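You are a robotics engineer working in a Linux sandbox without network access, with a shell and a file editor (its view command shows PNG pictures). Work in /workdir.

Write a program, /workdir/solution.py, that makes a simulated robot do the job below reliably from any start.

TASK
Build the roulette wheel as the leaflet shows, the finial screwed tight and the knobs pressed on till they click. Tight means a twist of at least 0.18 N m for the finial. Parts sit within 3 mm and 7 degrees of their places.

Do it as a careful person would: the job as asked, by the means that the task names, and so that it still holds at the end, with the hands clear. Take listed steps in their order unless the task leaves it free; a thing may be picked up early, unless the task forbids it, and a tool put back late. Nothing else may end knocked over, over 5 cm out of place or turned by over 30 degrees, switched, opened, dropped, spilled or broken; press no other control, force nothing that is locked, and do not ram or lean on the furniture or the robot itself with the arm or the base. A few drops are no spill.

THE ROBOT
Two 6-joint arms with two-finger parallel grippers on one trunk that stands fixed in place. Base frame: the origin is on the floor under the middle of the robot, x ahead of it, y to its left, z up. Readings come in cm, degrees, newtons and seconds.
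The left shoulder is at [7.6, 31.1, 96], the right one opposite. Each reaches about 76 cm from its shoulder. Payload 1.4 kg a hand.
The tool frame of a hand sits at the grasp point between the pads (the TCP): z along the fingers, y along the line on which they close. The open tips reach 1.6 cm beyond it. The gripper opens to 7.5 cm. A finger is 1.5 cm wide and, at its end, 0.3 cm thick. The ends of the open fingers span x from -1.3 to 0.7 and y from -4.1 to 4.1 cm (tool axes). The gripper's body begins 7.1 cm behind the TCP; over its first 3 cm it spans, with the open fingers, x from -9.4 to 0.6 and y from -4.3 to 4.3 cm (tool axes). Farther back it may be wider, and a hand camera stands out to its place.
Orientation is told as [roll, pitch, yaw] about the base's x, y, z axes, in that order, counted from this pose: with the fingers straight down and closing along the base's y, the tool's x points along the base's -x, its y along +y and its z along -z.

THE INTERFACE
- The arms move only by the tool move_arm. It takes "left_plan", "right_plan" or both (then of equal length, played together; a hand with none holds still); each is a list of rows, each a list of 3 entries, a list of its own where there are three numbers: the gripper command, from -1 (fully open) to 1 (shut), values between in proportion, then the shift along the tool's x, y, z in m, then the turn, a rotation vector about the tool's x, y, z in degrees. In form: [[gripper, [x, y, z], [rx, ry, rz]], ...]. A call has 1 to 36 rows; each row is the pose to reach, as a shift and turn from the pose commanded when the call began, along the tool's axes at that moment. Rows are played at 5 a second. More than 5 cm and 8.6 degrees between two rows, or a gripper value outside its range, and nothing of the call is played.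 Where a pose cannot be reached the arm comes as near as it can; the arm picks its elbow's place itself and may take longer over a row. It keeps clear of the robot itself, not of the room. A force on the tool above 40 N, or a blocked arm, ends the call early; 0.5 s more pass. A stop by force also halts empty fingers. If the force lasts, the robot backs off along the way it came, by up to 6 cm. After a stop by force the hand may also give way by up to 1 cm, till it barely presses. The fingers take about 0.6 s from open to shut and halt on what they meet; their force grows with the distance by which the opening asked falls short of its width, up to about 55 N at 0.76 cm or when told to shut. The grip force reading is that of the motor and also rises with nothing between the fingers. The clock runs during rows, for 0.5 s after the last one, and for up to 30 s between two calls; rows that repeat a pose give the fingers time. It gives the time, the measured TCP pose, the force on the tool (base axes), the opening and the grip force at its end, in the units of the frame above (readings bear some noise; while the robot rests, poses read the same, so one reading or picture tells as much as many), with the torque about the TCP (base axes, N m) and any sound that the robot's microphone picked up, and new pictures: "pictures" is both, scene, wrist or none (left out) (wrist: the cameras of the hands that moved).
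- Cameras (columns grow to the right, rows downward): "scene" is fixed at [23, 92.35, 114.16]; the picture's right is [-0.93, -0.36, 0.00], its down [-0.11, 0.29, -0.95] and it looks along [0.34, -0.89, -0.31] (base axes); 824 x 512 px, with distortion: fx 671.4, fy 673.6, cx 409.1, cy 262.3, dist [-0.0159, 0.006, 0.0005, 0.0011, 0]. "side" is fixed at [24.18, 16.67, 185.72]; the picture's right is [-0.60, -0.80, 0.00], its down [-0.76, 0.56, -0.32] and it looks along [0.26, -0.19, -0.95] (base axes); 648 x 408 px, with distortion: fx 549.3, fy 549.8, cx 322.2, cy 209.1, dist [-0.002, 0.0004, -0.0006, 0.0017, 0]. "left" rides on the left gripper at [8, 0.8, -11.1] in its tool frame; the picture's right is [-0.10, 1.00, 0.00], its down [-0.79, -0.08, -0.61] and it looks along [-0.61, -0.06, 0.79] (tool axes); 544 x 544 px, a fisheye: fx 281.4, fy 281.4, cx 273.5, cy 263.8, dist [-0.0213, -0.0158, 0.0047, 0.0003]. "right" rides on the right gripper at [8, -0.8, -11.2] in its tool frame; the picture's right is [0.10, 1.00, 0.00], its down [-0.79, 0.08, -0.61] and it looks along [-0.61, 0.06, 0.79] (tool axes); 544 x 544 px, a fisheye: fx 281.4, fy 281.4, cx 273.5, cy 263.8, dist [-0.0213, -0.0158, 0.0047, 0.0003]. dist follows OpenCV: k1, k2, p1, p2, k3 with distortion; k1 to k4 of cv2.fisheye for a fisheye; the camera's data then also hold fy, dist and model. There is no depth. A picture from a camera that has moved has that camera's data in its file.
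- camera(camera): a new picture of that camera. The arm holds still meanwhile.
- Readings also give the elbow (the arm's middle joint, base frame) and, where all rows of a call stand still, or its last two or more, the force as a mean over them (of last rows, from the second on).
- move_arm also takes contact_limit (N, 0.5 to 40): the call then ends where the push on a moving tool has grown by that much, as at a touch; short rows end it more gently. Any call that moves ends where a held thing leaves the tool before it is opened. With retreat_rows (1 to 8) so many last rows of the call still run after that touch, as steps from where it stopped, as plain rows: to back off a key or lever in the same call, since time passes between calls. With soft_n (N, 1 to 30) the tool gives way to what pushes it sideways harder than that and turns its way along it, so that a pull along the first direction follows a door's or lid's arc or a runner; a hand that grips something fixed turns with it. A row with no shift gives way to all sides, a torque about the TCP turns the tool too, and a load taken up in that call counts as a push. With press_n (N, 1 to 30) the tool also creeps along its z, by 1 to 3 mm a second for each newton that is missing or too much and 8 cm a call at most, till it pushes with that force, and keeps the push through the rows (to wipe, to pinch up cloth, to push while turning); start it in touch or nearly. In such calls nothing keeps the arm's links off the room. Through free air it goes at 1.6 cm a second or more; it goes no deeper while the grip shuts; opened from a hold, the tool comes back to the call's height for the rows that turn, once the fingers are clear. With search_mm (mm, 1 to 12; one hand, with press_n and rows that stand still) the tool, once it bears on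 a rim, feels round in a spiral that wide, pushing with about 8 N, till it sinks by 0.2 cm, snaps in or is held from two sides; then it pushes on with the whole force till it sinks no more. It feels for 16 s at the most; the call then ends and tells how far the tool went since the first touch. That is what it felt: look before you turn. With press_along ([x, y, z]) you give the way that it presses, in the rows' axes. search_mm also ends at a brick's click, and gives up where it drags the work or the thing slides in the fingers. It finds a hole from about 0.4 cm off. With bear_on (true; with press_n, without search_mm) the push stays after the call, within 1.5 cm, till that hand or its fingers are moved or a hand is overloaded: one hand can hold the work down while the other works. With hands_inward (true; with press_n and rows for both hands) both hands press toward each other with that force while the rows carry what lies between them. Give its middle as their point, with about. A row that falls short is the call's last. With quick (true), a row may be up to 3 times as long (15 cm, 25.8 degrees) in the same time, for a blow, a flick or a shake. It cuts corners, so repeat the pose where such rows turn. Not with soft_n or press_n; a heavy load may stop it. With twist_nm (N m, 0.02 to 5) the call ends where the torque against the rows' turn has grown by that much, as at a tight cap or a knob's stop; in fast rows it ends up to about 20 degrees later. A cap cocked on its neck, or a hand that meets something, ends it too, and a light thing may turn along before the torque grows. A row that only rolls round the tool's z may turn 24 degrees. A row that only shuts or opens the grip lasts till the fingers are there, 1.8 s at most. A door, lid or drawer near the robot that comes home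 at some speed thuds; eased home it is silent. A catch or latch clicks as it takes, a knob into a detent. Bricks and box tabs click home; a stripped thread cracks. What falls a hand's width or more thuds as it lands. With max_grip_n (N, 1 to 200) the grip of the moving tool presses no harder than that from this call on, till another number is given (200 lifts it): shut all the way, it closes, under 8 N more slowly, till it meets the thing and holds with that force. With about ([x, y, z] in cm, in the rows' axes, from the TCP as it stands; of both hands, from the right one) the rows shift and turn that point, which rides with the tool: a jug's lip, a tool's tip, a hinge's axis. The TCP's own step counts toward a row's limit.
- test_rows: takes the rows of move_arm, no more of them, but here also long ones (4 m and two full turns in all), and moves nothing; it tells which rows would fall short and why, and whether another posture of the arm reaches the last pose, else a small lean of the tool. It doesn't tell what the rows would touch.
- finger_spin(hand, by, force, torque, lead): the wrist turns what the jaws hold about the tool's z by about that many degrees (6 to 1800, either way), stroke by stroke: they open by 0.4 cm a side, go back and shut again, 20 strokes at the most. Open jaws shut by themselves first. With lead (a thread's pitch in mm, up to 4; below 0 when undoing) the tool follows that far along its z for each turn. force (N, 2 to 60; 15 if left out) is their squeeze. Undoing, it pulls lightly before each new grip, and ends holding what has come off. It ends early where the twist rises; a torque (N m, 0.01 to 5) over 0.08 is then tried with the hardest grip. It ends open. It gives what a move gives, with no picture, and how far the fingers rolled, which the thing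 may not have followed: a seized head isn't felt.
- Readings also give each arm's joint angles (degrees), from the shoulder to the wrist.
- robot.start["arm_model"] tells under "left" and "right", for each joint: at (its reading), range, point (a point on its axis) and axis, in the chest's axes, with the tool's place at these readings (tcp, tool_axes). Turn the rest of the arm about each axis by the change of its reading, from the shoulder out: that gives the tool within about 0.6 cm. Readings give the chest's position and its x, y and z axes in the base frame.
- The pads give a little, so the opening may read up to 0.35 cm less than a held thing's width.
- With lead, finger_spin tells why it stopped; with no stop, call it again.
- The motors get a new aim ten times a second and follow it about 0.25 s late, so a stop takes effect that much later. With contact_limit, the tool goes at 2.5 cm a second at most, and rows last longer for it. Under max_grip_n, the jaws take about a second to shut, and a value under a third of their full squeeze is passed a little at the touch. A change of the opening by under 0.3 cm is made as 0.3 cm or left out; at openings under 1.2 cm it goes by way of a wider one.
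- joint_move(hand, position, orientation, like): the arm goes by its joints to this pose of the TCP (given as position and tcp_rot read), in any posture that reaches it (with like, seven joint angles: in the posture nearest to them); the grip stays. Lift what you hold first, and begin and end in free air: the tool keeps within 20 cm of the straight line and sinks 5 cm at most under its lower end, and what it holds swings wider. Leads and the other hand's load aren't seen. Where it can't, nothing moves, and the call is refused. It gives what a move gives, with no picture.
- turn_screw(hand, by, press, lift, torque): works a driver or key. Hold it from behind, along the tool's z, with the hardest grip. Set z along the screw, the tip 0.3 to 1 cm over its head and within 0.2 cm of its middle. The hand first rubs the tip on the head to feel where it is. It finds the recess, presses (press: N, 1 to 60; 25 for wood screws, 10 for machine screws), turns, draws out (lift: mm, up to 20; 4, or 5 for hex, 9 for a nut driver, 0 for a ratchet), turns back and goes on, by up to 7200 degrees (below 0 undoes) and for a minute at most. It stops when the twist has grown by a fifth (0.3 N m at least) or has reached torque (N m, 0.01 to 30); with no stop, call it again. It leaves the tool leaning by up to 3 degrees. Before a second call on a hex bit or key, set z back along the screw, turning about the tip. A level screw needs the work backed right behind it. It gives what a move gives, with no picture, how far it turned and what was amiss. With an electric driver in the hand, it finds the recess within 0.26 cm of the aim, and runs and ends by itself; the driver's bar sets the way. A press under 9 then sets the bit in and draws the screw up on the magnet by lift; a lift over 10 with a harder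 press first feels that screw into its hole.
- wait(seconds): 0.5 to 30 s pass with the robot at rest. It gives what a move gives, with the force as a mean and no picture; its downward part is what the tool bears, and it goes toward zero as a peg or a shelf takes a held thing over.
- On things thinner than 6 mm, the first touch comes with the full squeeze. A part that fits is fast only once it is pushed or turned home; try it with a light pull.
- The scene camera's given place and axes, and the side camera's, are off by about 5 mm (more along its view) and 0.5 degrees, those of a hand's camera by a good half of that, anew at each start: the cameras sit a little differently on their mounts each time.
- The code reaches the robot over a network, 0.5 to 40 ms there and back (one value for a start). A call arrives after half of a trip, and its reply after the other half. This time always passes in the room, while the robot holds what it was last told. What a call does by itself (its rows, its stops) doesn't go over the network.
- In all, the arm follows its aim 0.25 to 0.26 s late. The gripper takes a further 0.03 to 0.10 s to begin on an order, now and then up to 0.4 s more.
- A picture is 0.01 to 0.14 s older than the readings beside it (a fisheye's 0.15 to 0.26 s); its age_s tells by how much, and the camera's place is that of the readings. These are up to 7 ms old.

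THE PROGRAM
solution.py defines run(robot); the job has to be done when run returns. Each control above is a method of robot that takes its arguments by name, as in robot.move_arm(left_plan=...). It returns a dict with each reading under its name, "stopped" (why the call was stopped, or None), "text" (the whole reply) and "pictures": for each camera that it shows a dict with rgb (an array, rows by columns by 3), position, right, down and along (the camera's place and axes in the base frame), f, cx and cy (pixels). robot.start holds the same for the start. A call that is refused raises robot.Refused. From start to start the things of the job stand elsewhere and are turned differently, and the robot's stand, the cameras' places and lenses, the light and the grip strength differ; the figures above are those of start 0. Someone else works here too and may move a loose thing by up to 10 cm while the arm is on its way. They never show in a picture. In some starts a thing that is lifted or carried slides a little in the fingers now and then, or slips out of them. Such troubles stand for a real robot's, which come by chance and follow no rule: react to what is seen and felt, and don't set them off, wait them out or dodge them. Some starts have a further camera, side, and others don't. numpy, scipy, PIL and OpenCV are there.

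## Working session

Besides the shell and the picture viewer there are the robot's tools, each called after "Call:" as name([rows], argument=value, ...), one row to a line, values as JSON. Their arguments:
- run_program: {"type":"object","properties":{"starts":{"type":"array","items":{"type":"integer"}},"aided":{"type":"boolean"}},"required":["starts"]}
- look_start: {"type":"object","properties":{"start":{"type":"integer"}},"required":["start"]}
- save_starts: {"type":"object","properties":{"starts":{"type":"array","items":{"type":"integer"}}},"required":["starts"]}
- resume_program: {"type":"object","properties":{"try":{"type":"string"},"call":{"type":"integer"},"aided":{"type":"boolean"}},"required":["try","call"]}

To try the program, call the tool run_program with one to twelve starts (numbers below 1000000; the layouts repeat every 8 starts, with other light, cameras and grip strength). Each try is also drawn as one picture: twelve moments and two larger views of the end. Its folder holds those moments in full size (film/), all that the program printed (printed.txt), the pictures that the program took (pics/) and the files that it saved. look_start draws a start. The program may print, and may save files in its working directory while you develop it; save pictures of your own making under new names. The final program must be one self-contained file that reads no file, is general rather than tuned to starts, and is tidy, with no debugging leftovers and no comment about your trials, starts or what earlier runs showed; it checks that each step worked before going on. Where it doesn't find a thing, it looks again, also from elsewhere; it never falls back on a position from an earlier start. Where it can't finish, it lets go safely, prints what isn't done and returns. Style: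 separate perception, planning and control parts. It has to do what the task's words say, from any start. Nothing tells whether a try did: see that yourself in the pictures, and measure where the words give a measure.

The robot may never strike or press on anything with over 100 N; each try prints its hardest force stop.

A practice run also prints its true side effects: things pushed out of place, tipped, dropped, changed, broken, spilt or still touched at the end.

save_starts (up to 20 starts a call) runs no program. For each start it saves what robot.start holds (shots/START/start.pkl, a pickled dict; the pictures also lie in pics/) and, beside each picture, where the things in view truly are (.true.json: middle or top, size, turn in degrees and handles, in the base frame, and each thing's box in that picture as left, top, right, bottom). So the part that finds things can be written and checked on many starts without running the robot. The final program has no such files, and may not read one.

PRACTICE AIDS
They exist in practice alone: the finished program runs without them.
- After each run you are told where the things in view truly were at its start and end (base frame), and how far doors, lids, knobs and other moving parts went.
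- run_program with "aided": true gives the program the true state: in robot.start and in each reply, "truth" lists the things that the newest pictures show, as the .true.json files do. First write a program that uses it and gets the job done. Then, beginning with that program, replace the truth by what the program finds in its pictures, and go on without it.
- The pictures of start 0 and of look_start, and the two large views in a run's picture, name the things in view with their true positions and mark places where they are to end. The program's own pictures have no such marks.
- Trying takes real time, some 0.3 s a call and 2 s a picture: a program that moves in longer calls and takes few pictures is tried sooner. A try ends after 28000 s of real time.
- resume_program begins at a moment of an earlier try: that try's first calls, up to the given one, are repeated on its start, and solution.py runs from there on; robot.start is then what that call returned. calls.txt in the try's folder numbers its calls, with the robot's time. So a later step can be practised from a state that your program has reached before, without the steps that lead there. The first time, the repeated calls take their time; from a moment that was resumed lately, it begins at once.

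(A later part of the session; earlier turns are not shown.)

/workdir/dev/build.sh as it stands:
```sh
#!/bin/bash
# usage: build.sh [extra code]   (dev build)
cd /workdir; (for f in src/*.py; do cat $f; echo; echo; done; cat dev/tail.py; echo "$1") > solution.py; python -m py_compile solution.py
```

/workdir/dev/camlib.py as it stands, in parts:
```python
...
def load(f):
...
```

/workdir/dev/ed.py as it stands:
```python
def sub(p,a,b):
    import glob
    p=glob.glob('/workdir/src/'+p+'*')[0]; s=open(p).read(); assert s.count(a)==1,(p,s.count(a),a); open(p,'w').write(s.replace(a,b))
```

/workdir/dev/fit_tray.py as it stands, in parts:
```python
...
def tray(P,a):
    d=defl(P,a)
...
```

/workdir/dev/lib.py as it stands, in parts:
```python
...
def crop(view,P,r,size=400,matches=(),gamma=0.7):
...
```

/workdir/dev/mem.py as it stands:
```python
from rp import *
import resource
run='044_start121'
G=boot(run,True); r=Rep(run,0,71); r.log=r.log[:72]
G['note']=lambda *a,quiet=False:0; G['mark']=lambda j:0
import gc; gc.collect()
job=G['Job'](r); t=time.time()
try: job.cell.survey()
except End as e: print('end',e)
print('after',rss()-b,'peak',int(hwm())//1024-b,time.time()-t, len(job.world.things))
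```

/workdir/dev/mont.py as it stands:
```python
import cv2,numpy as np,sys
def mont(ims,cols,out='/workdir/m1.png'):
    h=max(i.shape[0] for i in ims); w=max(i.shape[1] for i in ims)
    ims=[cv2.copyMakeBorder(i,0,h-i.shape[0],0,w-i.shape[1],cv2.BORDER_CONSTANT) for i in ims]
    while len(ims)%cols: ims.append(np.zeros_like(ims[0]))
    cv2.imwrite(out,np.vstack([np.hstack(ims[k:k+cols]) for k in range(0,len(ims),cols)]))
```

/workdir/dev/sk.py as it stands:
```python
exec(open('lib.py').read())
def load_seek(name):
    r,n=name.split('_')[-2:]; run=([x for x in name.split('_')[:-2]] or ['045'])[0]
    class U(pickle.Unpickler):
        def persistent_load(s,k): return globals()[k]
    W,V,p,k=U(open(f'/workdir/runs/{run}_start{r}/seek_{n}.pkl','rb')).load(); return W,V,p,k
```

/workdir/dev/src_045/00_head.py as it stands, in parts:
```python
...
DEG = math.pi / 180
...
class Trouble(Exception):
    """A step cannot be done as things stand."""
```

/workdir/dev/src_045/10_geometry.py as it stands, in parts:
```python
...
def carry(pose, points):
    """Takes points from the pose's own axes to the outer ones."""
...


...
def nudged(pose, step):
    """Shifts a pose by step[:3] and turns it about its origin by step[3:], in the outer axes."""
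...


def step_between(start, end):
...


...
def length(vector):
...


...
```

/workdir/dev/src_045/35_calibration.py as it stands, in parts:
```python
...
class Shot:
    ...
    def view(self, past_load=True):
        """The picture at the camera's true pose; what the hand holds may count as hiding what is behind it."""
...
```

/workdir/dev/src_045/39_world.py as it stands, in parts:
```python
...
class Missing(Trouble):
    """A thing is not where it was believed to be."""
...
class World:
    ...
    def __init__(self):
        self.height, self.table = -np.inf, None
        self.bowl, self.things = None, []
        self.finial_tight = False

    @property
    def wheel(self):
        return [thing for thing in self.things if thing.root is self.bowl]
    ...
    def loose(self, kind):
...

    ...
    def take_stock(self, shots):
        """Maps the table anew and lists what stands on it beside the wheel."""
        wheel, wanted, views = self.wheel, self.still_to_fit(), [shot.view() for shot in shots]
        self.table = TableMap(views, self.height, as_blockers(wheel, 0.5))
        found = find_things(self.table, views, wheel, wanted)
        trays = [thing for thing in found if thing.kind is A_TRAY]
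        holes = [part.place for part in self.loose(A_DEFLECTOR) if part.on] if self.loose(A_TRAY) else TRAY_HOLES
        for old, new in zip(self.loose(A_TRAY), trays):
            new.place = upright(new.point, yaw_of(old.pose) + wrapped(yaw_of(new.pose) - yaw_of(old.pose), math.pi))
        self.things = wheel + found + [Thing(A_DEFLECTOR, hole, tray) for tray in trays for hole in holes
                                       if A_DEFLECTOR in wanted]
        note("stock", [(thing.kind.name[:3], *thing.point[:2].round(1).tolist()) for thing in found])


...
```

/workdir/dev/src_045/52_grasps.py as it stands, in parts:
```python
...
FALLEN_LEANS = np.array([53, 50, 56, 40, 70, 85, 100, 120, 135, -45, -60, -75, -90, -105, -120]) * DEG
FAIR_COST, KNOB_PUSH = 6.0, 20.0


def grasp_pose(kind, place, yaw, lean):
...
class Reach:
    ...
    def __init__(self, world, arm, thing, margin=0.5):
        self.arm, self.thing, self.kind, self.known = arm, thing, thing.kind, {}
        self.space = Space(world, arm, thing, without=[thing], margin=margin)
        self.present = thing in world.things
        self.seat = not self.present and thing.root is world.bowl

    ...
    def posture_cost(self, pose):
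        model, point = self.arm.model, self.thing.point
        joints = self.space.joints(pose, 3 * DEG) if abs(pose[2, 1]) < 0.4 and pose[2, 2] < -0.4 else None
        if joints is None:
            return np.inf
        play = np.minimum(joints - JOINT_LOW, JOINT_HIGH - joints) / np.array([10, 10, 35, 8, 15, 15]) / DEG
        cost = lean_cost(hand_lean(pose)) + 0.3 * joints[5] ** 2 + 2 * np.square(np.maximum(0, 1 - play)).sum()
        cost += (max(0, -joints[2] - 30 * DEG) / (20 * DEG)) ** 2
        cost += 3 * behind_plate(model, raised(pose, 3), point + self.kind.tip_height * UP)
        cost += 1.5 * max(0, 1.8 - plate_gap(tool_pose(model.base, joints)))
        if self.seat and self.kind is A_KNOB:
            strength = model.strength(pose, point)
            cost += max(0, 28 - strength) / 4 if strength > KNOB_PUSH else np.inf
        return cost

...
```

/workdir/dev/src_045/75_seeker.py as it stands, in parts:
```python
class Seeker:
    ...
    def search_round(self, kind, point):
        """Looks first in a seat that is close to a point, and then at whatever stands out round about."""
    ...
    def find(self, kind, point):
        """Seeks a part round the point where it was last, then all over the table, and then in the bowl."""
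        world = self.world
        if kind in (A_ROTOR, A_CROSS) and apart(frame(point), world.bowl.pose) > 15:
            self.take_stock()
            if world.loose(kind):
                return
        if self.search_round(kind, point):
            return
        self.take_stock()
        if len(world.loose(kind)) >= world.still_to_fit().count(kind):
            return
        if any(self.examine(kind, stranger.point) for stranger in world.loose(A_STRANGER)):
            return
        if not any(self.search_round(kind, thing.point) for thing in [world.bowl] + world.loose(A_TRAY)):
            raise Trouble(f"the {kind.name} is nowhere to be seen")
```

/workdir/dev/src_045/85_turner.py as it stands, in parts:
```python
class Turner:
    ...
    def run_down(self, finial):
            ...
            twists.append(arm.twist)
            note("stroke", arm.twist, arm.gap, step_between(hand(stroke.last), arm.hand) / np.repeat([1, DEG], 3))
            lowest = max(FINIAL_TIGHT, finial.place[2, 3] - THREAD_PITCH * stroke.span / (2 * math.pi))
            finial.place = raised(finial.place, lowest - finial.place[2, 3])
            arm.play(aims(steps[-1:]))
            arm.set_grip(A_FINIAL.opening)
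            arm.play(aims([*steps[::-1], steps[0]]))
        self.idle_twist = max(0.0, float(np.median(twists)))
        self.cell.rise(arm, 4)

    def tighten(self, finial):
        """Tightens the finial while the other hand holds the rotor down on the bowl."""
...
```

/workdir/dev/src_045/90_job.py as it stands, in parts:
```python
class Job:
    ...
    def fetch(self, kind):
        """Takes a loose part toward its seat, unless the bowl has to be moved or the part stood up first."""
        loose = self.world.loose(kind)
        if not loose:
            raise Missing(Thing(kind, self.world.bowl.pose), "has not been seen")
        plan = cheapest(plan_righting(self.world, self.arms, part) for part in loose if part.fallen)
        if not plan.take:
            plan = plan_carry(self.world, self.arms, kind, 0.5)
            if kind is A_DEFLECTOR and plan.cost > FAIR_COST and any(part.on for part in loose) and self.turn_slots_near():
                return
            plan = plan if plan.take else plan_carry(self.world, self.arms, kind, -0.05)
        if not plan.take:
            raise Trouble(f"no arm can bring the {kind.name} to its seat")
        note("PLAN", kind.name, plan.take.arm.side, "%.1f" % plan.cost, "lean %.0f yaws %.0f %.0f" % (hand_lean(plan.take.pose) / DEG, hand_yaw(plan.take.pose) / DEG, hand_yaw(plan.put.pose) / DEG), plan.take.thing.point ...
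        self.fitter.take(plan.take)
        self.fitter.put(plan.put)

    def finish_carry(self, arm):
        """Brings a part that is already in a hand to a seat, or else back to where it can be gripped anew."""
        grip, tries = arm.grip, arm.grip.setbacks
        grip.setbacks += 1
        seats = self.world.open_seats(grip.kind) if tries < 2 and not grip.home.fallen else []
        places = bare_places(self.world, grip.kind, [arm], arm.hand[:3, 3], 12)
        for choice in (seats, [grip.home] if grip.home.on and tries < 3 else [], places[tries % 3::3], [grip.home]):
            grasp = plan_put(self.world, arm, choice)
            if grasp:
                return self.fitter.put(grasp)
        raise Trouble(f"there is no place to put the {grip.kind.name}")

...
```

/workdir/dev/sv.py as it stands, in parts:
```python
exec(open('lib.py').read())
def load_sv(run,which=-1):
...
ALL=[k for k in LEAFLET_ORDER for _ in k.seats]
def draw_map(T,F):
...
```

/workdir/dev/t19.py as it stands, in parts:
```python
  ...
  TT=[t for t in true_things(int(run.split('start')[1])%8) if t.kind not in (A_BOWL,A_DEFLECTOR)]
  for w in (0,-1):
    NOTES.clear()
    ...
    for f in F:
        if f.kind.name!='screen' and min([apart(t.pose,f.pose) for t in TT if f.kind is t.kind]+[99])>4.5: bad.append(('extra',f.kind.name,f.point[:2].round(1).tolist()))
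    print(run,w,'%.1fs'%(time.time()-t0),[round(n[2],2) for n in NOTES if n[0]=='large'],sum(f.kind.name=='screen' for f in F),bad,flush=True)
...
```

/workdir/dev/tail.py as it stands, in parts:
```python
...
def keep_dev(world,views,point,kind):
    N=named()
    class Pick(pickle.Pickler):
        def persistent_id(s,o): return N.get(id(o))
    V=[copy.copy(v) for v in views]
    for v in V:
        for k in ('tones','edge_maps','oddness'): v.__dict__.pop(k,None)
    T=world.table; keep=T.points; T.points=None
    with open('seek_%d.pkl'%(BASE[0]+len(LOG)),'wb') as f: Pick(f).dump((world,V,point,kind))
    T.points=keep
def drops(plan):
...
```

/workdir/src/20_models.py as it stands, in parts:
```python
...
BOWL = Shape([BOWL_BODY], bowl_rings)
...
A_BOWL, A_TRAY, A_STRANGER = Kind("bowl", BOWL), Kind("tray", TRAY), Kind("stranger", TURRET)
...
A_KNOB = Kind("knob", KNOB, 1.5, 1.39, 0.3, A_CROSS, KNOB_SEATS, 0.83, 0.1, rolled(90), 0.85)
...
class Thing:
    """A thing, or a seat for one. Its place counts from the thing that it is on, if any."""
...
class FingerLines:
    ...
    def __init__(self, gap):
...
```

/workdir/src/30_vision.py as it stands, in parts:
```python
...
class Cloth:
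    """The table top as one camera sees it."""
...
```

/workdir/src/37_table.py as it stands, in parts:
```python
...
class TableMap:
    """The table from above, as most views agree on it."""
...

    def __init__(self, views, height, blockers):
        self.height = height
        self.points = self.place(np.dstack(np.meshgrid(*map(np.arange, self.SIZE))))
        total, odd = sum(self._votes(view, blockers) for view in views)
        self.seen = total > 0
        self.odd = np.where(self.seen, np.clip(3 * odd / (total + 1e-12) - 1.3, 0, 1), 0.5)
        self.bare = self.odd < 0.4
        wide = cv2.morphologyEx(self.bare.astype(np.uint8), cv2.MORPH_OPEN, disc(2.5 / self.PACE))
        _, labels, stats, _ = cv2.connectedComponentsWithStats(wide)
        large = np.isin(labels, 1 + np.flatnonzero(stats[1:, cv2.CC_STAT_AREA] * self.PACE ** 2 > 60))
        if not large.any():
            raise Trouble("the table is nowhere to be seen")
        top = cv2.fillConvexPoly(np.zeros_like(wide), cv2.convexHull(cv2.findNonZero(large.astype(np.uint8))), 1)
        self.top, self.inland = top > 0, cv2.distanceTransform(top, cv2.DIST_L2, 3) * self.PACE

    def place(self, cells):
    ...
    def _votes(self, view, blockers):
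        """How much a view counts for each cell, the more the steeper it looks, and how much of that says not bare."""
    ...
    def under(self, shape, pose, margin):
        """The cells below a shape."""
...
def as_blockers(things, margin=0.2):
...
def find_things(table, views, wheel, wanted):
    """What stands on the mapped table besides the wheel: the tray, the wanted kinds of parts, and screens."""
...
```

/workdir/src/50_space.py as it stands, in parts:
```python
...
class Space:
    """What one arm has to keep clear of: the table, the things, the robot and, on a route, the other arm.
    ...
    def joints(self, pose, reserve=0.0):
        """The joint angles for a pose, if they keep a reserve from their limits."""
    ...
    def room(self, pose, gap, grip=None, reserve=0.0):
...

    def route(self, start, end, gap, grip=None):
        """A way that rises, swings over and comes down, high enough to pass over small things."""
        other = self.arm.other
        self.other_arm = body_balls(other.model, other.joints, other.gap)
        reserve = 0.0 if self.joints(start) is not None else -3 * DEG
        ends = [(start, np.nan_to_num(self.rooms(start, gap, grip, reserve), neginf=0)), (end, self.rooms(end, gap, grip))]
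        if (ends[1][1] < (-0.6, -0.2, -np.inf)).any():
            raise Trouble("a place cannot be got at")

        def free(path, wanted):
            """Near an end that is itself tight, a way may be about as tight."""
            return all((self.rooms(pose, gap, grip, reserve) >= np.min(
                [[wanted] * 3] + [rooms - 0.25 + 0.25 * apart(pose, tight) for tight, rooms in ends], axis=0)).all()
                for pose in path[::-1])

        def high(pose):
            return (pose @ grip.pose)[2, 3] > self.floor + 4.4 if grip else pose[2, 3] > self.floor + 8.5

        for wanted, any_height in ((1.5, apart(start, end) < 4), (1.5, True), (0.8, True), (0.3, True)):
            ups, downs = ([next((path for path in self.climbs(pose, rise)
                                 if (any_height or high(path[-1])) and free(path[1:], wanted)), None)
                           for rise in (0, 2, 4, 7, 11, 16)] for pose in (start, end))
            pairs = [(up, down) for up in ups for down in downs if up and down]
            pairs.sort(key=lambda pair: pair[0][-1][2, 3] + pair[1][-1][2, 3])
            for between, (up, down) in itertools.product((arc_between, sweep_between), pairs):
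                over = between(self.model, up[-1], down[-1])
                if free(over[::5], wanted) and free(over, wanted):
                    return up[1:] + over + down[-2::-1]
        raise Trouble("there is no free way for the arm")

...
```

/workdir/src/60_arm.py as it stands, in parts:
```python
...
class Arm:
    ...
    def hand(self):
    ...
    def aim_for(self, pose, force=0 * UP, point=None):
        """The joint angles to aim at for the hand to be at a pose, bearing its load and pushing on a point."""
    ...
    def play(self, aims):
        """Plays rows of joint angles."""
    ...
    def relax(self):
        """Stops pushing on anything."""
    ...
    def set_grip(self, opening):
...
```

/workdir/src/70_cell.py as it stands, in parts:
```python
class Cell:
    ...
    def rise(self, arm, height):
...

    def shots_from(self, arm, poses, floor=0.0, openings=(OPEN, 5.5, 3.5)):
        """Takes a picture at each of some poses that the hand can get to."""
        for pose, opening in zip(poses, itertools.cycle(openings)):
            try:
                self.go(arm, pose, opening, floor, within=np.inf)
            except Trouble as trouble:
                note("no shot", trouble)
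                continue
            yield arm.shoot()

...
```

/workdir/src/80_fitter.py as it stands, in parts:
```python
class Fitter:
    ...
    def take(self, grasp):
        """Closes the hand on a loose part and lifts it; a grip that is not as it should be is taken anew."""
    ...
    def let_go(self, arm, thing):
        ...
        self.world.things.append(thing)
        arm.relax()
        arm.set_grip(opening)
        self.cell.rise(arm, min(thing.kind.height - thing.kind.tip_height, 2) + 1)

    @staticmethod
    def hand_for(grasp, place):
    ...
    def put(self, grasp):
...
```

```bash
cd /workdir/dev; tail -3 t17.out; time python t19.py 2>&1 | cut -c1-250
```

```text
043_start112 0 3.4s [0.97, 0.96, 0.96] 1 [('extra', 'knob', [69.9, 38.3]), ('extra', 'knob', [48.0, 37.7])]
043_start112 -1 4.3s [0.95, 0.98, 0.97] 1 [('extra', 'knob', [70.5, 38.0]), ('extra', 'knob', [48.3, 37.5])]
043_start113 0 3.6s [0.91, 0.94, 0.99] 1 [('extra', 'knob', [31.2, 35.2]), ('extra', 'knob', [25.2, 30.7])]
043_start113 -1 5.3s [0.97, 0.95, 0.99] 1 [('extra', 'knob', [31.5, 35.1]), ('extra', 'knob', [25.5, 30.6])]
043_start114 0 3.4s [0.97, 0.98, 0.99] 1 [('extra', 'knob', [24.7, 8.6]), ('extra', 'knob', [23.1, -1.9])]
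043_start114 -1 5.4s [0.97, 0.97, 0.99] 1 [('extra', 'knob', [25.0, 8.5]), ('extra', 'knob', [23.5, -1.8])]
043_start115 0 3.9s [0.94, 0.99, 0.97] 1 [('extra', 'knob', [47.6, 5.9]), ('extra', 'knob', [27.1, 1.3])]
043_start115 -1 5.1s [0.95, 0.98, 0.97] 1 [('extra', 'knob', [48.1, 5.7]), ('extra', 'knob', [27.5, 1.2])]
043_start116 0 3.5s [0.86, 0.93, 0.99] 1 [('extra', 'knob', [20.4, 31.8])]
043_start116 -1 5.7s [0.86, 0.94, 1.0] 1 [('extra', 'knob', [20.7, 31.6])]
043_start117 0 3.7s [0.99, 1.0, 0.97] 1 [('extra', 'knob', [43.8, 7.3]), ('extra', 'knob', [24.2, 1.3])]
043_start117 -1 5.4s [0.99, 0.99, 0.97] 1 [('extra', 'knob', [44.1, 7.2]), ('extra', 'knob', [24.4, 1.2])]
044_start118 0 3.5s [0.9, 0.95, 0.96] 1 [('extra', 'knob', [21.1, 34.0])]
044_start118 -1 3.4s [0.9, 0.95, 0.96] 1 [('extra', 'knob', [21.1, 34.0])]
044_start119 0 3.4s [0.93, 0.96, 0.93] 1 [('extra', 'knob', [39.0, 2.5])]
044_start119 -1 5.3s [0.92, 0.95, 0.95] 1 [('extra', 'knob', [39.0, 2.5])]
044_start120 0 3.4s [0.98, 0.97, 0.97] 1 [('extra', 'knob', [69.7, 38.3]), ('extra', 'knob', [47.9, 37.8])]
044_start120 -1 3.9s [0.98, 0.97, 0.97] 1 [('extra', 'knob', [69.7, 38.3]), ('extra', 'knob', [47.9, 37.8])]
044_start121 0 4.4s [0.92, 0.97, 0.99] 2 [('extra', 'knob', [31.2, 35.2]), ('extra', 'knob', [25.2, 30.6])]
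044_start121 -1 5.3s [0.97, 0.97, 0.99] 1 [('extra', 'knob', [31.3, 35.2]), ('extra', 'knob', [25.3, 30.5])]
044_start122 0 3.5s [0.96, 0.97, 1.0] 1 [('extra', 'knob', [24.0, 8.5]), ('extra', 'knob', [22.6, -1.8])]
044_start122 -1 5.4s [0.95, 0.96, 1.0] 1 [('extra', 'knob', [24.3, 8.9]), ('extra', 'knob', [22.8, -1.5])]
044_start123 0 3.6s [0.9, 0.98, 0.95] 1 [('extra', 'knob', [47.8, 5.6]), ('extra', 'knob', [27.3, 1.1])]
044_start123 -1 5.2s [0.9, 0.97, 0.95] 1 [('extra', 'knob', [47.8, 5.9]), ('extra', 'knob', [27.4, 1.3])]
044_start124 0 3.9s [0.89, 0.96, 1.0] 2 [('extra', 'knob', [20.6, 31.7])]
044_start124 -1 7.0s [0.88, 0.96, 1.0] 2 [('extra', 'knob', [20.9, 31.6])]
044_start125 0 5.9s [0.98, 1.0, 0.98] 1 [('extra', 'knob', [43.8, 7.5]), ('extra', 'knob', [24.1, 1.4])]
044_start125 -1 3.9s [0.98, 1.0, 0.98] 1 [('extra', 'knob', [43.8, 7.5]), ('extra', 'knob', [24.1, 1.4])]
044_start126 0 3.8s [0.94, 0.95, 0.95] 2 [('extra', 'knob', [21.1, 34.1]), ('extra', 'knob', [23.9, 18.7])]
044_start126 -1 5.0s [0.93, 0.95, 0.95] 2 [('extra', 'knob', [21.3, 34.0]), ('extra', 'knob', [24.2, 18.4])]
044_start127 0 3.8s [0.96, 0.98, 0.96] 1 [('extra', 'knob', [38.6, 2.4]), ('extra', 'knob', [31.0, 3.3])]
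044_start127 -1 6.1s [0.95, 0.96, 0.97] 1 [('extra', 'knob', [39.1, 2.4]), ('extra', 'knob', [31.4, 3.0])]
045_start130 0 3.6s [0.96, 0.98, 0.99] 1 [('extra', 'knob', [24.6, 8.5]), ('extra', 'knob', [23.0, -1.9])]
045_start130 -1 7.2s [0.95, 0.97, 0.99] 1 [('extra', 'knob', [25.0, 8.5]), ('extra', 'knob', [23.4, -1.9])]
045_start131 0 6.1s [0.93, 0.97, 0.99] 1 [('extra', 'knob', [47.7, 5.8]), ('extra', 'knob', [27.1, 1.2])]
045_start131 -1 5.8s [0.93, 0.97, 0.97] 1 [('extra', 'knob', [48.0, 5.8]), ('extra', 'knob', [27.5, 1.2])]
045_start132 0 4.3s [0.88, 0.94, 1.0] 1 [('extra', 'knob', [20.5, 31.8])]
045_start132 -1 5.2s [0.87, 0.95, 1.0] 1 [('extra', 'knob', [20.9, 31.6])]
045_start133 0 3.5s [0.92, 0.97, 0.95] 1 [('extra', 'knob', [44.5, 7.4]), ('extra', 'knob', [24.6, 1.4])]
045_start133 -1 6.1s [0.93, 0.97, 0.96] 1 [('extra', 'knob', [44.1, 7.3]), ('extra', 'knob', [24.5, 1.4])]
045_start136 0 3.8s [0.97, 0.97, 0.96] 1 [('extra', 'knob', [69.8, 38.3]), ('extra', 'knob', [48.0, 37.8])]
045_start136 -1 4.7s [0.96, 0.98, 0.96] 1 [('extra', 'knob', [70.2, 38.2]), ('extra', 'knob', [48.3, 37.5])]
045_start137 0 3.5s [0.93, 0.98, 0.98] 2 [('extra', 'knob', [31.2, 35.3]), ('extra', 'knob', [25.3, 30.7])]
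045_start137 -1 4.9s [0.98, 0.97, 0.99] 2 [('extra', 'knob', [31.4, 35.1]), ('extra', 'knob', [25.4, 30.5])]
real	3m22.872s
user	3m9.822s
sys	0m0.987s
```

```bash
cd /workdir/dev; ls ../runs/045_start13*/seek_*.pkl | sed 's/.*start//; s/\/seek//; s/.pkl//' | tr '\n' ' '; grep -h -E "DROP|stray|home " ../runs/045_start132/notes.txt ../runs/045_start136/notes.txt ../runs/045_start133/notes.txt | cut -c1-125
```

```text
130_85 130_94 131_1028 131_1045 131_1055 131_1064 131_290 131_299 131_368 131_378 131_387 131_396 131_479 131_488 131_548 131_557 131_618 131_627 131_689 131_698 131_817 131_826 132_105 132_157 132_166 132_183 132_192 132_230 132_240 132_292 132_346 132_356 132_99 133_488 133_498 133_507 133_516 133_524 136_159 136_168 136_234 136_243 136_99 137_138 137_373 137_382 137_406 [83 107s] DROP deflector 0.35 [ 62.49 -22.37  81.12]
[105 130s] stray deflector [ 78.71 -19.13  75.79] [ 76.11 -19.22  75.55] [0.61 0.36 0.71] [0.81 0.8  0.83 0.85 0.84 0.87 0.83
[140 171s] DROP deflector 0.70 [53.34  3.81 84.52]
[166 205s] stray deflector [45.67  3.53 75.46] [46.52  2.94 76.98] [-0.55 -0.01 -0.84] [0.69 0.64 0.64 0.64 0.54 0.69 0.72 0.
[192 241s] stray deflector [45.52  3.19 78.46] [47.04  2.73 80.  ] [-0.49  0.24 -0.84] [0.65 0.66 0.68 0.67 0.71 0.61 0.65 0.
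[240 298s] stray deflector [44.99  2.06 75.46] [46.16  2.41 76.94] [-0.44  0.31 -0.84] [0.58 0.57 0.59 0.6  0.66 0.68 0.65 0.
[279 344s] DROP deflector 0.93 [37.66 -4.67 84.16]
[292 356s] home deflector 0.57 [-0.04  0.04  0.17 -1.31  3.29  4.99]
[292 359s] stray deflector [37.81 -4.73 77.35] [37.79 -4.64 78.19] [-0.6  -0.8  -0.08] [0.55 0.55 0.58 0.57 0.78 0.71 0.89 0.
[330 402s] DROP deflector 0.55 [ 49.74 -14.24  81.09]
[356 432s] stray deflector [53.43  0.71 75.44] [53.97  0.31 77.37] [ 0.6  -0.2  -0.78] [0.68 0.67 0.68 0.74 0.81 0.83 0.84 0.
[84 101s] DROP deflector 0.80 [ 57.81 -10.43  83.27]
[99 114s] home deflector 0.57 [ 0.13 -0.05  0.12 -0.71 -0.35 -1.11]
[99 117s] stray deflector [59.33 -7.83 77.2 ] [ 59.31 -10.1   77.77] [ 0.09  1.   -0.03] [0.7  0.69 0.61 0.6  0.36 0.   0.76 
[143 164s] DROP deflector 0.25 [ 49.25 -21.29  80.09]
[168 193s] stray deflector [ 65.84 -31.63  75.6 ] [ 66.51 -31.18  77.38] [ 0.52 -0.39 -0.76] [0.58 0.59 0.48 0.49 0.47 0.55 0
[218 252s] DROP deflector 0.60 [ 57.98 -18.32  80.83]
[243 281s] stray deflector [ 46.82 -12.97  74.2 ] [ 46.72 -12.06  74.85] [-0.18 -0.97 -0.16] [0.55 0.55 0.52 0.54 0.91 0.91 0
[305 380s] DROP rotor 0.30 [ 43.12 -54.37  83.09]
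[399 486s] DROP cross 0.35 [ 43.75 -15.09  83.55]
[475 585s] DROP finial 0.85 [ 32.8  -31.78  95.01]
[488 597s] home finial 0.52 [0. 0. 0. 0. 0. 0.]
[488 600s] stray finial [ 32.49 -31.88  86.3 ] [ 32.39 -31.52  87.79] [-0.29  0.96  0.02] [0.52 0.53 0.52 0.51 0.54 0.53 0.58
[507 625s] stray finial [ 37.22 -38.23  78.  ] [ 37.58 -37.17  77.89] [-0.01 -0.05  1.  ] [0.58 0.62 0.65 0.61 0.61 0.62 0.63
[516 639s] stray finial [ 40.72 -32.48  78.  ] [ 40.54 -31.06  79.39] [ 0.54 -0.84  0.04] [0.58 0.6  0.59 0.59 0.61 0.64 0.58
[524 649s] stray finial [ 18.22 -31.48  80.3 ] [ 16.75 -31.98  81.14] [ 1.   -0.06  0.01] [0.64 0.64 0.66 0.64 0.59 0.61 0.69
```

```bash
cd /workdir/dev; python - <<'EOF'
import re
s=open('sk.py').read()
s=s.replace(".load(); return W,V,p,k",""".load()
    for v in V:
        if isinstance(v.cloth,np.ndarray): v.cloth=Cloth(v.cloth,W.height)
    T=W.table; T.inland=cv2.distanceTransform(T.top.astype(np.uint8),cv2.DIST_L2,3)*T.PACE; T.points=T.place(np.dstack(np.meshgrid(*map(np.arange,T.SIZE))))
    return W,V,p,k""")
open('sk.py','w').write(s)
EOF
cat > t25.py <<'EOF'
exec(open('sk.py').read())
rows=[]
for a in sys.argv[1:]:
    name,*xyz=a.split(','); W,V,p,k=load_seek(name); P=np.array(xyz,float) if xyz else p
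    ims=[crop(v,P,5,250) for v in V[:4]]; print(name,[round(length(v.eye-P)) for v in V]); rows.append(np.hstack(ims+[0*ims[0]]*(4-len(ims))))
cv2.imwrite('../m1.png',np.vstack(rows))
EOF
python t25.py 132_166,52.5,3.4,76 132_292 133_516 136_159,49,-21,76
```

```text
132_166 [14, 19, 15]
132_292 [12, 16, 16]
133_516 [13, 20, 14]
136_159 [24, 36, 33, 34]
```

View /workdir/m1.png

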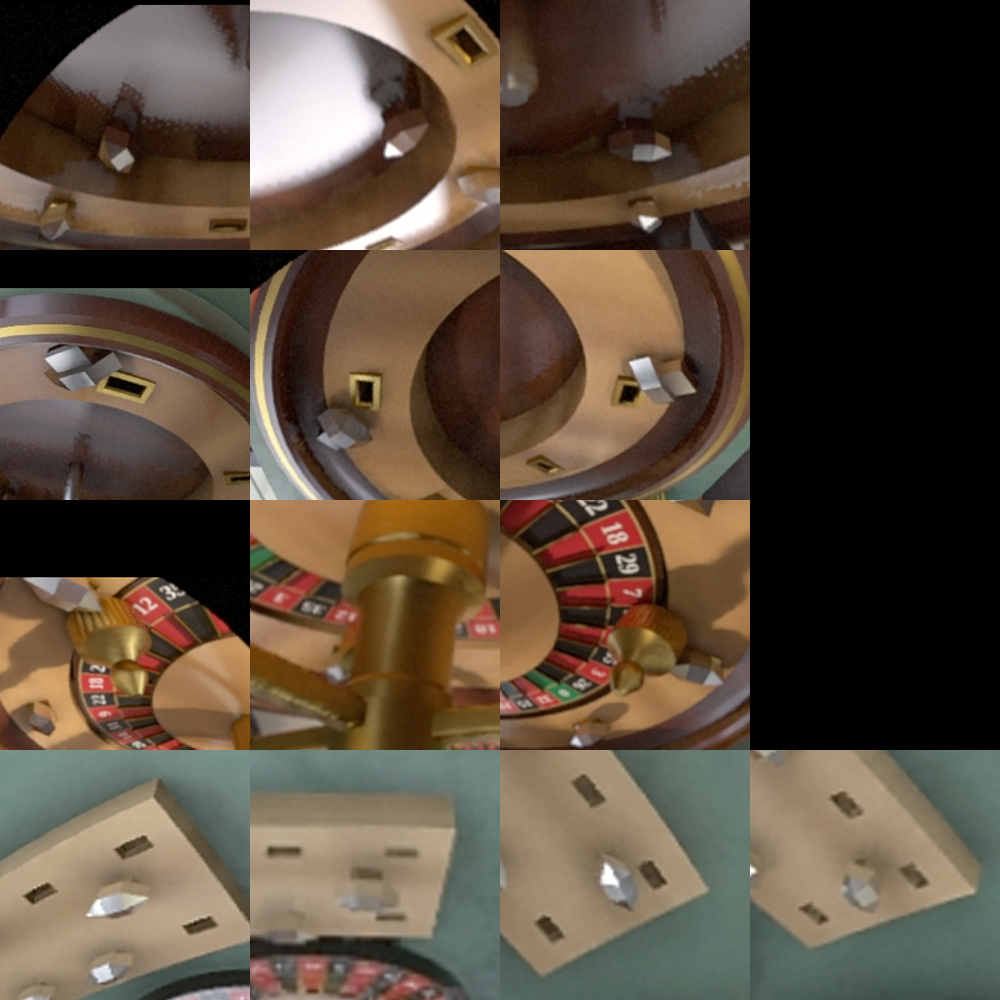

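```bash
cd /workdir; cat > /tmp/e.py <<'EOF'
exec(open('/workdir/dev/ed.py').read())
sub('39','''        self.finial_tight = False

''','''        self.finial_tight = False
        self.failed_poses = []

''')
sub('52','''        if self.seat and self.kind is A_KNOB:
''','''        cost += 3 * sum(length(step_between(pose, failed) / ALIKE) < 1 for failed in self.failed_poses)
        if self.seat and self.kind is A_KNOB:
''')
sub('52','''        self.present = thing in world.things
''','''        self.present, self.failed_poses = thing in world.things, world.failed_poses
''')
sub('52','''FAIR_COST, KNOB_PUSH = 6.0, 20.0
''','''FAIR_COST, KNOB_PUSH = 6.0, 20.0
ALIKE = np.repeat([1.5, 14 * DEG], 3)
''')
sub('90','''        self.fitter.take(plan.take)
        self.fitter.put(plan.put)
''','''        self.attempt(self.fitter.take, plan.take)
        self.attempt(self.fitter.put, plan.put)

    def attempt(self, action, grasp):
        """Takes or puts a part; a pose of the hand at which that fails is shunned from then on."""
        try:
            action(grasp)
        except Trouble:
            self.world.failed_poses.append(grasp.pose)
            raise
''')
sub('90','''                return self.fitter.put(grasp)
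''','''                return self.attempt(self.fitter.put, grasp)
''')
sub('90','''            raise Missing(Thing(kind, self.world.bowl.pose), "has not been seen")
''','''            return self.seeker.search_table(kind)
''')
sub('90','''            raise Trouble(f"no arm can bring the {kind.name} to its seat")
''','''            raise Missing(loose[0], "is where no arm can take it from")
''')
sub('90','''                self.cell.rise(arm, 4)

    def recover''','''                self.cell.get_clear(arm)

    def recover''')
sub('90','''                arm.relax()
                if not arm.grip and arm.opening == 0 and arm.gap > 0.3:
                    arm.set_grip(arm.gap + 1.5)
                self.cell.get_clear(arm)
''','''                self.cell.get_clear(arm)
''')
sub('70','''    def shots_from(''','''    def get_clear(self, arm):
        """Stops a hand pushing and raises it off the work; if that cannot be, it steps to where there is most room."""
        try:
            arm.relax()
            if not arm.grip and arm.opening == 0 and arm.gap > 0.3:
                arm.set_grip(arm.gap + 1.5)
            if arm.hand[2, 3] < self.world.height + 17:
                self.rise(arm, 4)
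        except Missing:
            raise
        except Trouble:
            arm.play([arm.aim_for(Space(self.world, arm).roomiest(arm.hand, arm.gap, arm.grip))])

    def shots_from(''')
sub('50','''    def route(self''','''    def roomiest(self, pose, gap, grip):
        """The pose, one short step from a given one, that has the most room and play in the joints."""
        steps = itertools.product((-2.5, 0, 2.5), (-2.5, 0, 2.5), (0, 2), *[(-5 * DEG, 0, 5 * DEG)] * 2, [0])
        return max((nudged(pose, np.array(step)) for step in steps),
                   key=lambda near: sum(np.clip(self.room(near, gap, grip, play * DEG), -9, 3) for play in (0, 3, 6)))

    def route(self''')
sub('39','''        wheel, wanted, views = self.wheel''','''        if len(shots) < 3:
            raise Trouble("the table cannot be looked over")
        wheel, wanted, views = self.wheel''')
sub('75','''        if self.search_round(kind, point):
            return
        self.take_stock()
''','''        if not self.search_round(kind, point):
            self.search_table(kind)

    def search_table(self, kind):
        """Seeks the parts of a kind all over the table, and then in the bowl and on the tray."""
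        world = self.world
        self.take_stock()
''')
sub('75','''        """Seeks a part round the point where it was last, then all over the table, and then in the bowl."""''','''        """Seeks a part round the point where it was last, and then everywhere."""''')
EOF
python /tmp/e.py; dev/build.sh; cd dev; python mem.py; cat t10.py | head -40
```

```text
base 125
exec(open('lib.py').read())
class FA: pass
for r in ['038_start104','038_start105','038_start106','038_start109','038_start110','038_start111']:
    M,shots,B=load_survey(r); W=World(); W.bowl=Thing(A_BOWL,B); W.height=B[2,3]; W.things=[W.bowl]; n=note; note=lambda *a,**k:0; W.take_stock(shots)
    A=[FA(),FA()]
    for a,m,o,s in zip(A,M,A[::-1],SIDES): a.model=m; a.other=o; a.side=s; a.grip=None
    print('==',r,B[:2,3],len(W.things)); shifts=0
    def shift(awk,turns):
        t=time.time(); s=plan_shift(W,A,awk,turns)
        print('  shift',s and (s.arm.side,s.goal[:2,3],round((yaw_of(s.goal)-yaw_of(W.bowl.pose))/DEG)),'%.1fs'%(time.time()-t))
        if s: W.bowl.place=s.goal
        return s
    out=[]
    while W.still_to_fit():
        k=W.still_to_fit()[0]; t=time.time()
        if k is not A_DEFLECTOR and not middle_is_handy(W,A) and shift(middle_awkwardness(A[0]),np.array([0,-15,15])*DEG): continue
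        if k is A_KNOB:
            f=W.fitted(A_FINIAL)[0]
            if not W.finial_tight:
                s=plan_stroke(W,A,f,130*DEG); f.place=upright(9*UP); s2=plan_stroke(W,A,f,100*DEG); b=plan_brakes(W,s2,f); W.finial_tight=True
                out.append('[stroke %s l%.0f %.0f brakes %d %.1fN %.1fs]'%(s.arm.side[0],s.lean/DEG,s.span/DEG,len(b),b[0].strength if b else 0,time.time()-t)); t=time.time()
            a=plan_spin(W,A)
            if a: c=W.fitted(A_CROSS)[0]; c.place=swung(c.place,c.place[:3,3],-a); out.append('spin%.0f'%(a/DEG)); continue
        p=plan_carry(W,A,k,.5)
        if k is A_DEFLECTOR and p.cost>FAIR_COST and shift(slots_awkwardness(A[1],W.open_seats(k)),np.arange(-60,61,15)*DEG): continue
        if p.cost==np.inf: out.append('tight'); p=plan_carry(W,A,k,0)
        if p.cost==np.inf:
            out.append('NO '+k.name)
            break
        out.append('%s%s %s l%.0f c%.1f %.0fs;'%(k.name[:3],'' if p.put.thing.on else '*',p.take.arm.side[0],hand_lean(p.take.pose)/DEG,p.cost,time.time()-t))
        W.things.remove(p.take.thing); W.things.append(Thing(k,p.put.thing.place,p.put.thing.on))
        if len(out)>40: break
    print(' '.join(out)); note=nTraceback (most recent call last):
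  File "/workdir/dev/mem.py", line 11, in <module>
    try: job.cell.survey()
         ~~~~~~~~~~~~~~~^^
  File "sol", line 2328, in survey
  File "sol", line 2306, in shots_from
  File "sol", line 2252, in shoot
  File "sol", line 2140, in picture
KeyError: 'right'
```

```bash
cd /workdir/dev; sed -i "s/^exec(open('lib.py').read())/exec(open('sv.py').read())/; s/^for r in \[.*/for r in sys.argv[1:]:/; s/load_survey(r)/load_sv(r)/" t10.py; (python t10.py 043_start112 043_start113 043_start114 043_start115 > t10a.out 2>&1 &) ; python t10.py 043_start116 043_start117 044_start126 044_start127 > t10b.out 2>&1; sleep 15; cat t10a.out t10b.out
```

```text
== 043_start112 [59.7   3.03] 20
  shift ('right', array([50.7 ,  0.03]), 60) 0.3s
  shift ('right', array([50.7 ,  0.03]), 60) 0.2s
  shift ('right', array([50.7 ,  7.03]), 0) 0.2s
def r l30 c2.7 0s; def r l25 c2.3 0s; def r l15 c1.2 0s; def r l45 c5.6 0s; def r l15 c0.9 0s; def r l10 c0.7 0s; def r l25 c2.2 0s; def r l10 c1.0 0s; bea l l10 c0.1 0s; rot r l35 c3.0 0s; tur l l15 c0.3 0s; cro l l30 c2.2 0s; fin l l15 c0.5 0s; [stroke l l20 130 brakes 33 10.9N 2.7s] kno l l10 c1.4 3s; kno l l10 c1.7 1s; spin145 kno l l15 c2.4 1s; spin90 kno* l l45 c6.7 1s; kno l l5 c1.2 1s;
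== 043_start113 [46.75  4.42] 20
  shift ('right', array([41.75, -4.58]), 60) 0.3s
def r l40 c4.9 1s; def r l45 c5.1 0s; def r l25 c1.6 0s; def r l10 c1.0 0s; def r l15 c1.4 0s; def r l25 c2.3 0s; def r l35 c3.4 0s; def r l45 c5.2 0s; bea r l-5 c6.6 1s; rot r l50 c6.1 0s; tur r l10 c0.0 0s; cro l l15 c0.4 0s; fin r l0 c1.5 0s; [stroke r l10 130 brakes 36 14.2N 3.7s] kno l l5 c1.1 5s; kno l l10 c2.2 4s; kno r l-15 c5.5 2s; kno* l l-20 c10.9 2s; kno r l10 c1.8 1s;
== 043_start114 [ 34.17 -31.46] 20
def r l10 c2.7 1s; def r l10 c0.8 0s; def r l10 c0.6 0s; def r l10 c0.5 0s; def r l10 c0.2 0s; def r l10 c0.2 0s; def r l10 c0.2 0s; def r l10 c0.3 0s; bea r l-25 c4.8 1s; rot r l10 c0.0 0s; tur r l10 c0.0 0s; cro r l10 c0.0 0s; fin r l-20 c4.0 1s; [stroke r l10 130 brakes 27 9.4N 2.2s] kno r l10 c0.0 1s; kno r l15 c0.3 1s; kno r l5 c0.6 1s; kno r l-10 c2.0 0s;
== 043_start115 [ 33.97 -30.62] 20
  shift ('right', array([ 33.97, -30.62]), -45) 0.3s
def r l10 c0.7 0s; def r l10 c0.5 0s; def r l10 c0.5 0s; def r l10 c0.2 0s; def r l10 c0.2 0s; def r l10 c0.1 0s; def r l10 c0.1 0s; def r l10 c0.3 0s; bea r l-5 c2.1 0s; rot r l10 c0.0 0s; tur r l10 c0.0 0s; cro r l10 c0.0 0s; fin r l-10 c2.1 0s; [stroke r l10 130 brakes 22 9.6N 2.0s] kno r l10 c0.0 1s; kno r l10 c0.0 0s; kno r l15 c0.5 0s; kno r l20 c1.2 0s;
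== 043_start116 [45.48  3.02] 20
  shift ('right', array([41.48, -2.98]), 60) 0.4s
def r l35 c3.8 0s; def r l35 c3.7 0s; def r l10 c0.8 0s; def r l20 c1.0 0s; def r l10 c0.5 0s; def r l10 c0.5 0s; def r l25 c1.6 0s; def r l35 c3.1 0s; bea r l-5 c2.4 1s; rot r l50 c6.5 0s; tur r l10 c0.0 0s; cro l l10 c0.3 0s; fin r l-10 c6.6 1s; [stroke r l10 130 brakes 35 13.3N 4.2s] kno l l5 c1.1 4s; kno l l0 c2.5 3s; kno* l l-15 c5.1 3s; kno r l5 c0.5 2s; spin157 kno* l l-30 c6.7 2s; kno r l5 c0.3 1s;
== 043_start117 [ 32.6  -30.09] 20
  shift ('right', array([ 32.6 , -30.09]), -60) 0.3s
def r l10 c0.8 0s; def r l10 c0.7 0s; def r l10 c0.7 0s; def r l10 c0.3 0s; def r l10 c0.3 0s; def r l10 c0.3 0s; def r l10 c0.3 0s; def r l10 c0.4 0s; bea r l10 c0.1 0s; rot r l10 c0.0 0s; tur r l10 c0.2 0s; cro r l10 c0.1 0s; fin r l-20 c3.7 1s; [stroke r l10 130 brakes 20 9.7N 2.2s] kno r l10 c0.0 2s; kno r l10 c0.0 2s; kno r l15 c0.7 1s; kno r l-20 c8.6 1s;
== 044_start126 [46.74  5.06] 21
  shift ('right', array([42.74,  0.06]), 60) 0.3s
  shift ('left', array([42.74,  0.06]), 30) 0.4s
  shift None 0.3s
  shift None 0.3s
def r l45 c5.4 1s; def r l45 c5.2 0s; def r l25 c1.7 0s; def r l10 c0.9 0s; def r l20 c1.1 0s; def r l20 c1.5 0s; tight def r l30 c2.7 0s; tight NO deflector
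== 044_start127 [ 33.16 -31.22] 20
  shift ('right', array([ 33.16, -31.22]), -45) 0.3s
def r l10 c0.7 0s; def r l10 c0.5 0s; def r l10 c0.5 0s; def r l10 c0.1 0s; def r l10 c0.1 0s; def r l10 c0.1 0s; def r l10 c0.1 0s; def r l5 c0.3 0s; bea r l-25 c4.7 1s; rot r l10 c0.0 0s; tur r l10 c0.0 0s; cro r l10 c0.1 0s; fin r l-30 c5.9 1s; [stroke r l10 130 brakes 26 9.6N 2.4s] kno r l10 c0.0 0s; kno r l10 c0.0 0s; kno r l10 c0.0 0s; kno r l10 c0.0 0s;
```

```bash
cd /workdir/dev; cat > t18.py <<'EOF'
exec(open('sv.py').read())
note=lambda *a,**k:0
ims=[]
for run in sys.argv[1:]:
    M,shots,B=load_sv(run); V=[s.view() for s in shots]; bowl=Thing(A_BOWL,B)
    T=TableMap(V,B[2,3],[(BOWL,B,.5)]); F=find_things(T,V,[bowl],ALL); im=draw_map(T,F)
    for f in F:
        if f.kind.name=='screen':
            c=carry(f.pose,f.kind.shape.corners); c=c[c[:,2]<B[2,3]+1]; cv2.polylines(im,[np.round((c[:,:2]-T.CORNER)/.25).astype(np.int32)],True,(0,255,0))
    ims.append(im)
cv2.imwrite('../m1.png',np.hstack(ims))
EOF
python t18.py 044_start126 044_start124 045_start137 043_start112
```

```text
(no output)
```

View /workdir/m1.png

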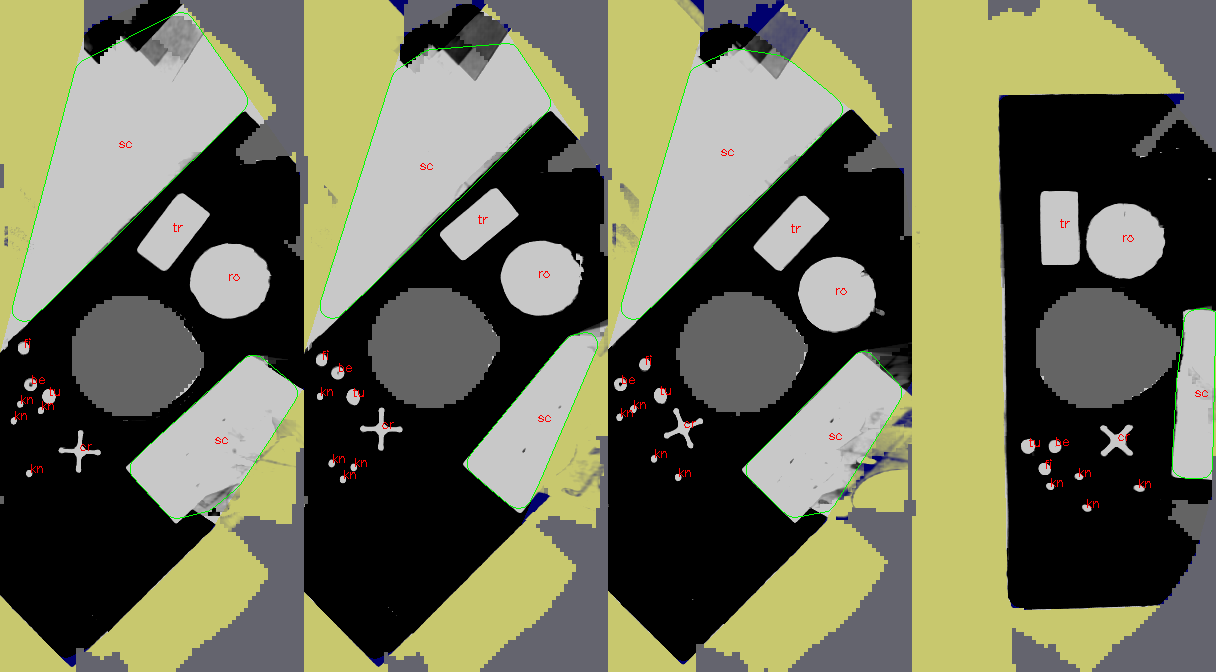

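```bash
cd /workdir; cat > /tmp/e.py <<'EOF'
exec(open('/workdir/dev/ed.py').read())
sub('37','''    def __init__(self, views, height, blockers):
''','''    def __init__(self, views, height, wheel):
''')
sub('37','self._votes(view, blockers) for view in views','self._votes(view, as_blockers(wheel, 0.5)) for view in views')
sub('37','''        _, labels, stats, _ = cv2.connectedComponentsWithStats(wide)
        large = np.isin(labels, 1 + np.flatnonzero(stats[1:, cv2.CC_STAT_AREA] * self.PACE ** 2 > 60))
        if not large.any():
            raise Trouble("the table is nowhere to be seen")
        top = cv2.fillConvexPoly(np.zeros_like(wide), cv2.convexHull(cv2.findNonZero(large.astype(np.uint8))), 1)
''','''        bowl = self.under(BOWL, wheel[0].pose, 2)
        _, labels = cv2.connectedComponents(cv2.medianBlur((self.bare | bowl).astype(np.uint8), 3))
        wide[labels != labels[bowl].max()] = 0
        if wide.sum() * self.PACE ** 2 < 300:
            raise Trouble("the table is nowhere to be seen")
        top = cv2.fillConvexPoly(np.zeros_like(wide), cv2.convexHull(cv2.findNonZero(wide)), 1)
''')
sub('39','TableMap(views, self.height, as_blockers(wheel, 0.5))','TableMap(views, self.height, wheel)')
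EOF
python /tmp/e.py; cd dev; sed -i 's/TableMap(V,B\[2,3\],\[(BOWL,B,.5)\])/TableMap(V,B[2,3],[bowl])/' t18.py t19.py; sed -i "s/if f.kind.name!='screen' and/if f.kind.name not in('screen','knob') and/; s/for w in (0,-1):/for w in (-1,):/" t19.py; python t19.py | cut -c1-200
```

```text
043_start112 -1 4.5s [0.95, 0.98, 0.97] 1 []
043_start113 -1 4.6s [0.97, 0.95, 0.99] 1 []
043_start114 -1 4.7s [0.97, 0.97, 0.99] 1 []
043_start115 -1 4.5s [0.95, 0.98, 0.97] 1 []
043_start116 -1 4.4s [0.86, 0.94, 1.0] 1 []
043_start117 -1 4.2s [0.99, 0.99, 0.97] 1 []
044_start118 -1 4.2s [0.9, 0.95, 0.96] 1 []
044_start119 -1 5.1s [0.92, 0.95, 0.95] 1 []
044_start120 -1 3.5s [0.98, 0.97, 0.97] 1 []
044_start121 -1 5.0s [0.97, 0.97, 0.99] 1 []
044_start122 -1 4.1s [0.95, 0.96, 1.0] 1 []
044_start123 -1 4.6s [0.9, 0.97, 0.95] 1 []
044_start124 -1 4.5s [0.88, 0.96, 1.0] 1 []
044_start125 -1 3.4s [0.98, 1.0, 0.98] 1 []
044_start126 -1 4.8s [0.93, 0.95, 0.95] 1 []
044_start127 -1 4.7s [0.95, 0.96, 0.97] 1 []
044_start128 -1 3.7s [0.96, 0.98, 0.98] 1 []
044_start129 -1 4.8s [0.96, 0.97, 0.98] 1 []
045_start130 -1 5.1s [0.95, 0.97, 0.99] 1 []
045_start131 -1 4.6s [0.93, 0.97, 0.97] 1 []
045_start132 -1 5.1s [0.87, 0.95, 1.0] 1 []
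045_start133 -1 4.2s [0.93, 0.97, 0.96] 1 []
045_start136 -1 4.5s [0.96, 0.98, 0.96] 1 []
045_start137 -1 4.8s [0.98, 0.97, 0.99] 1 []
```

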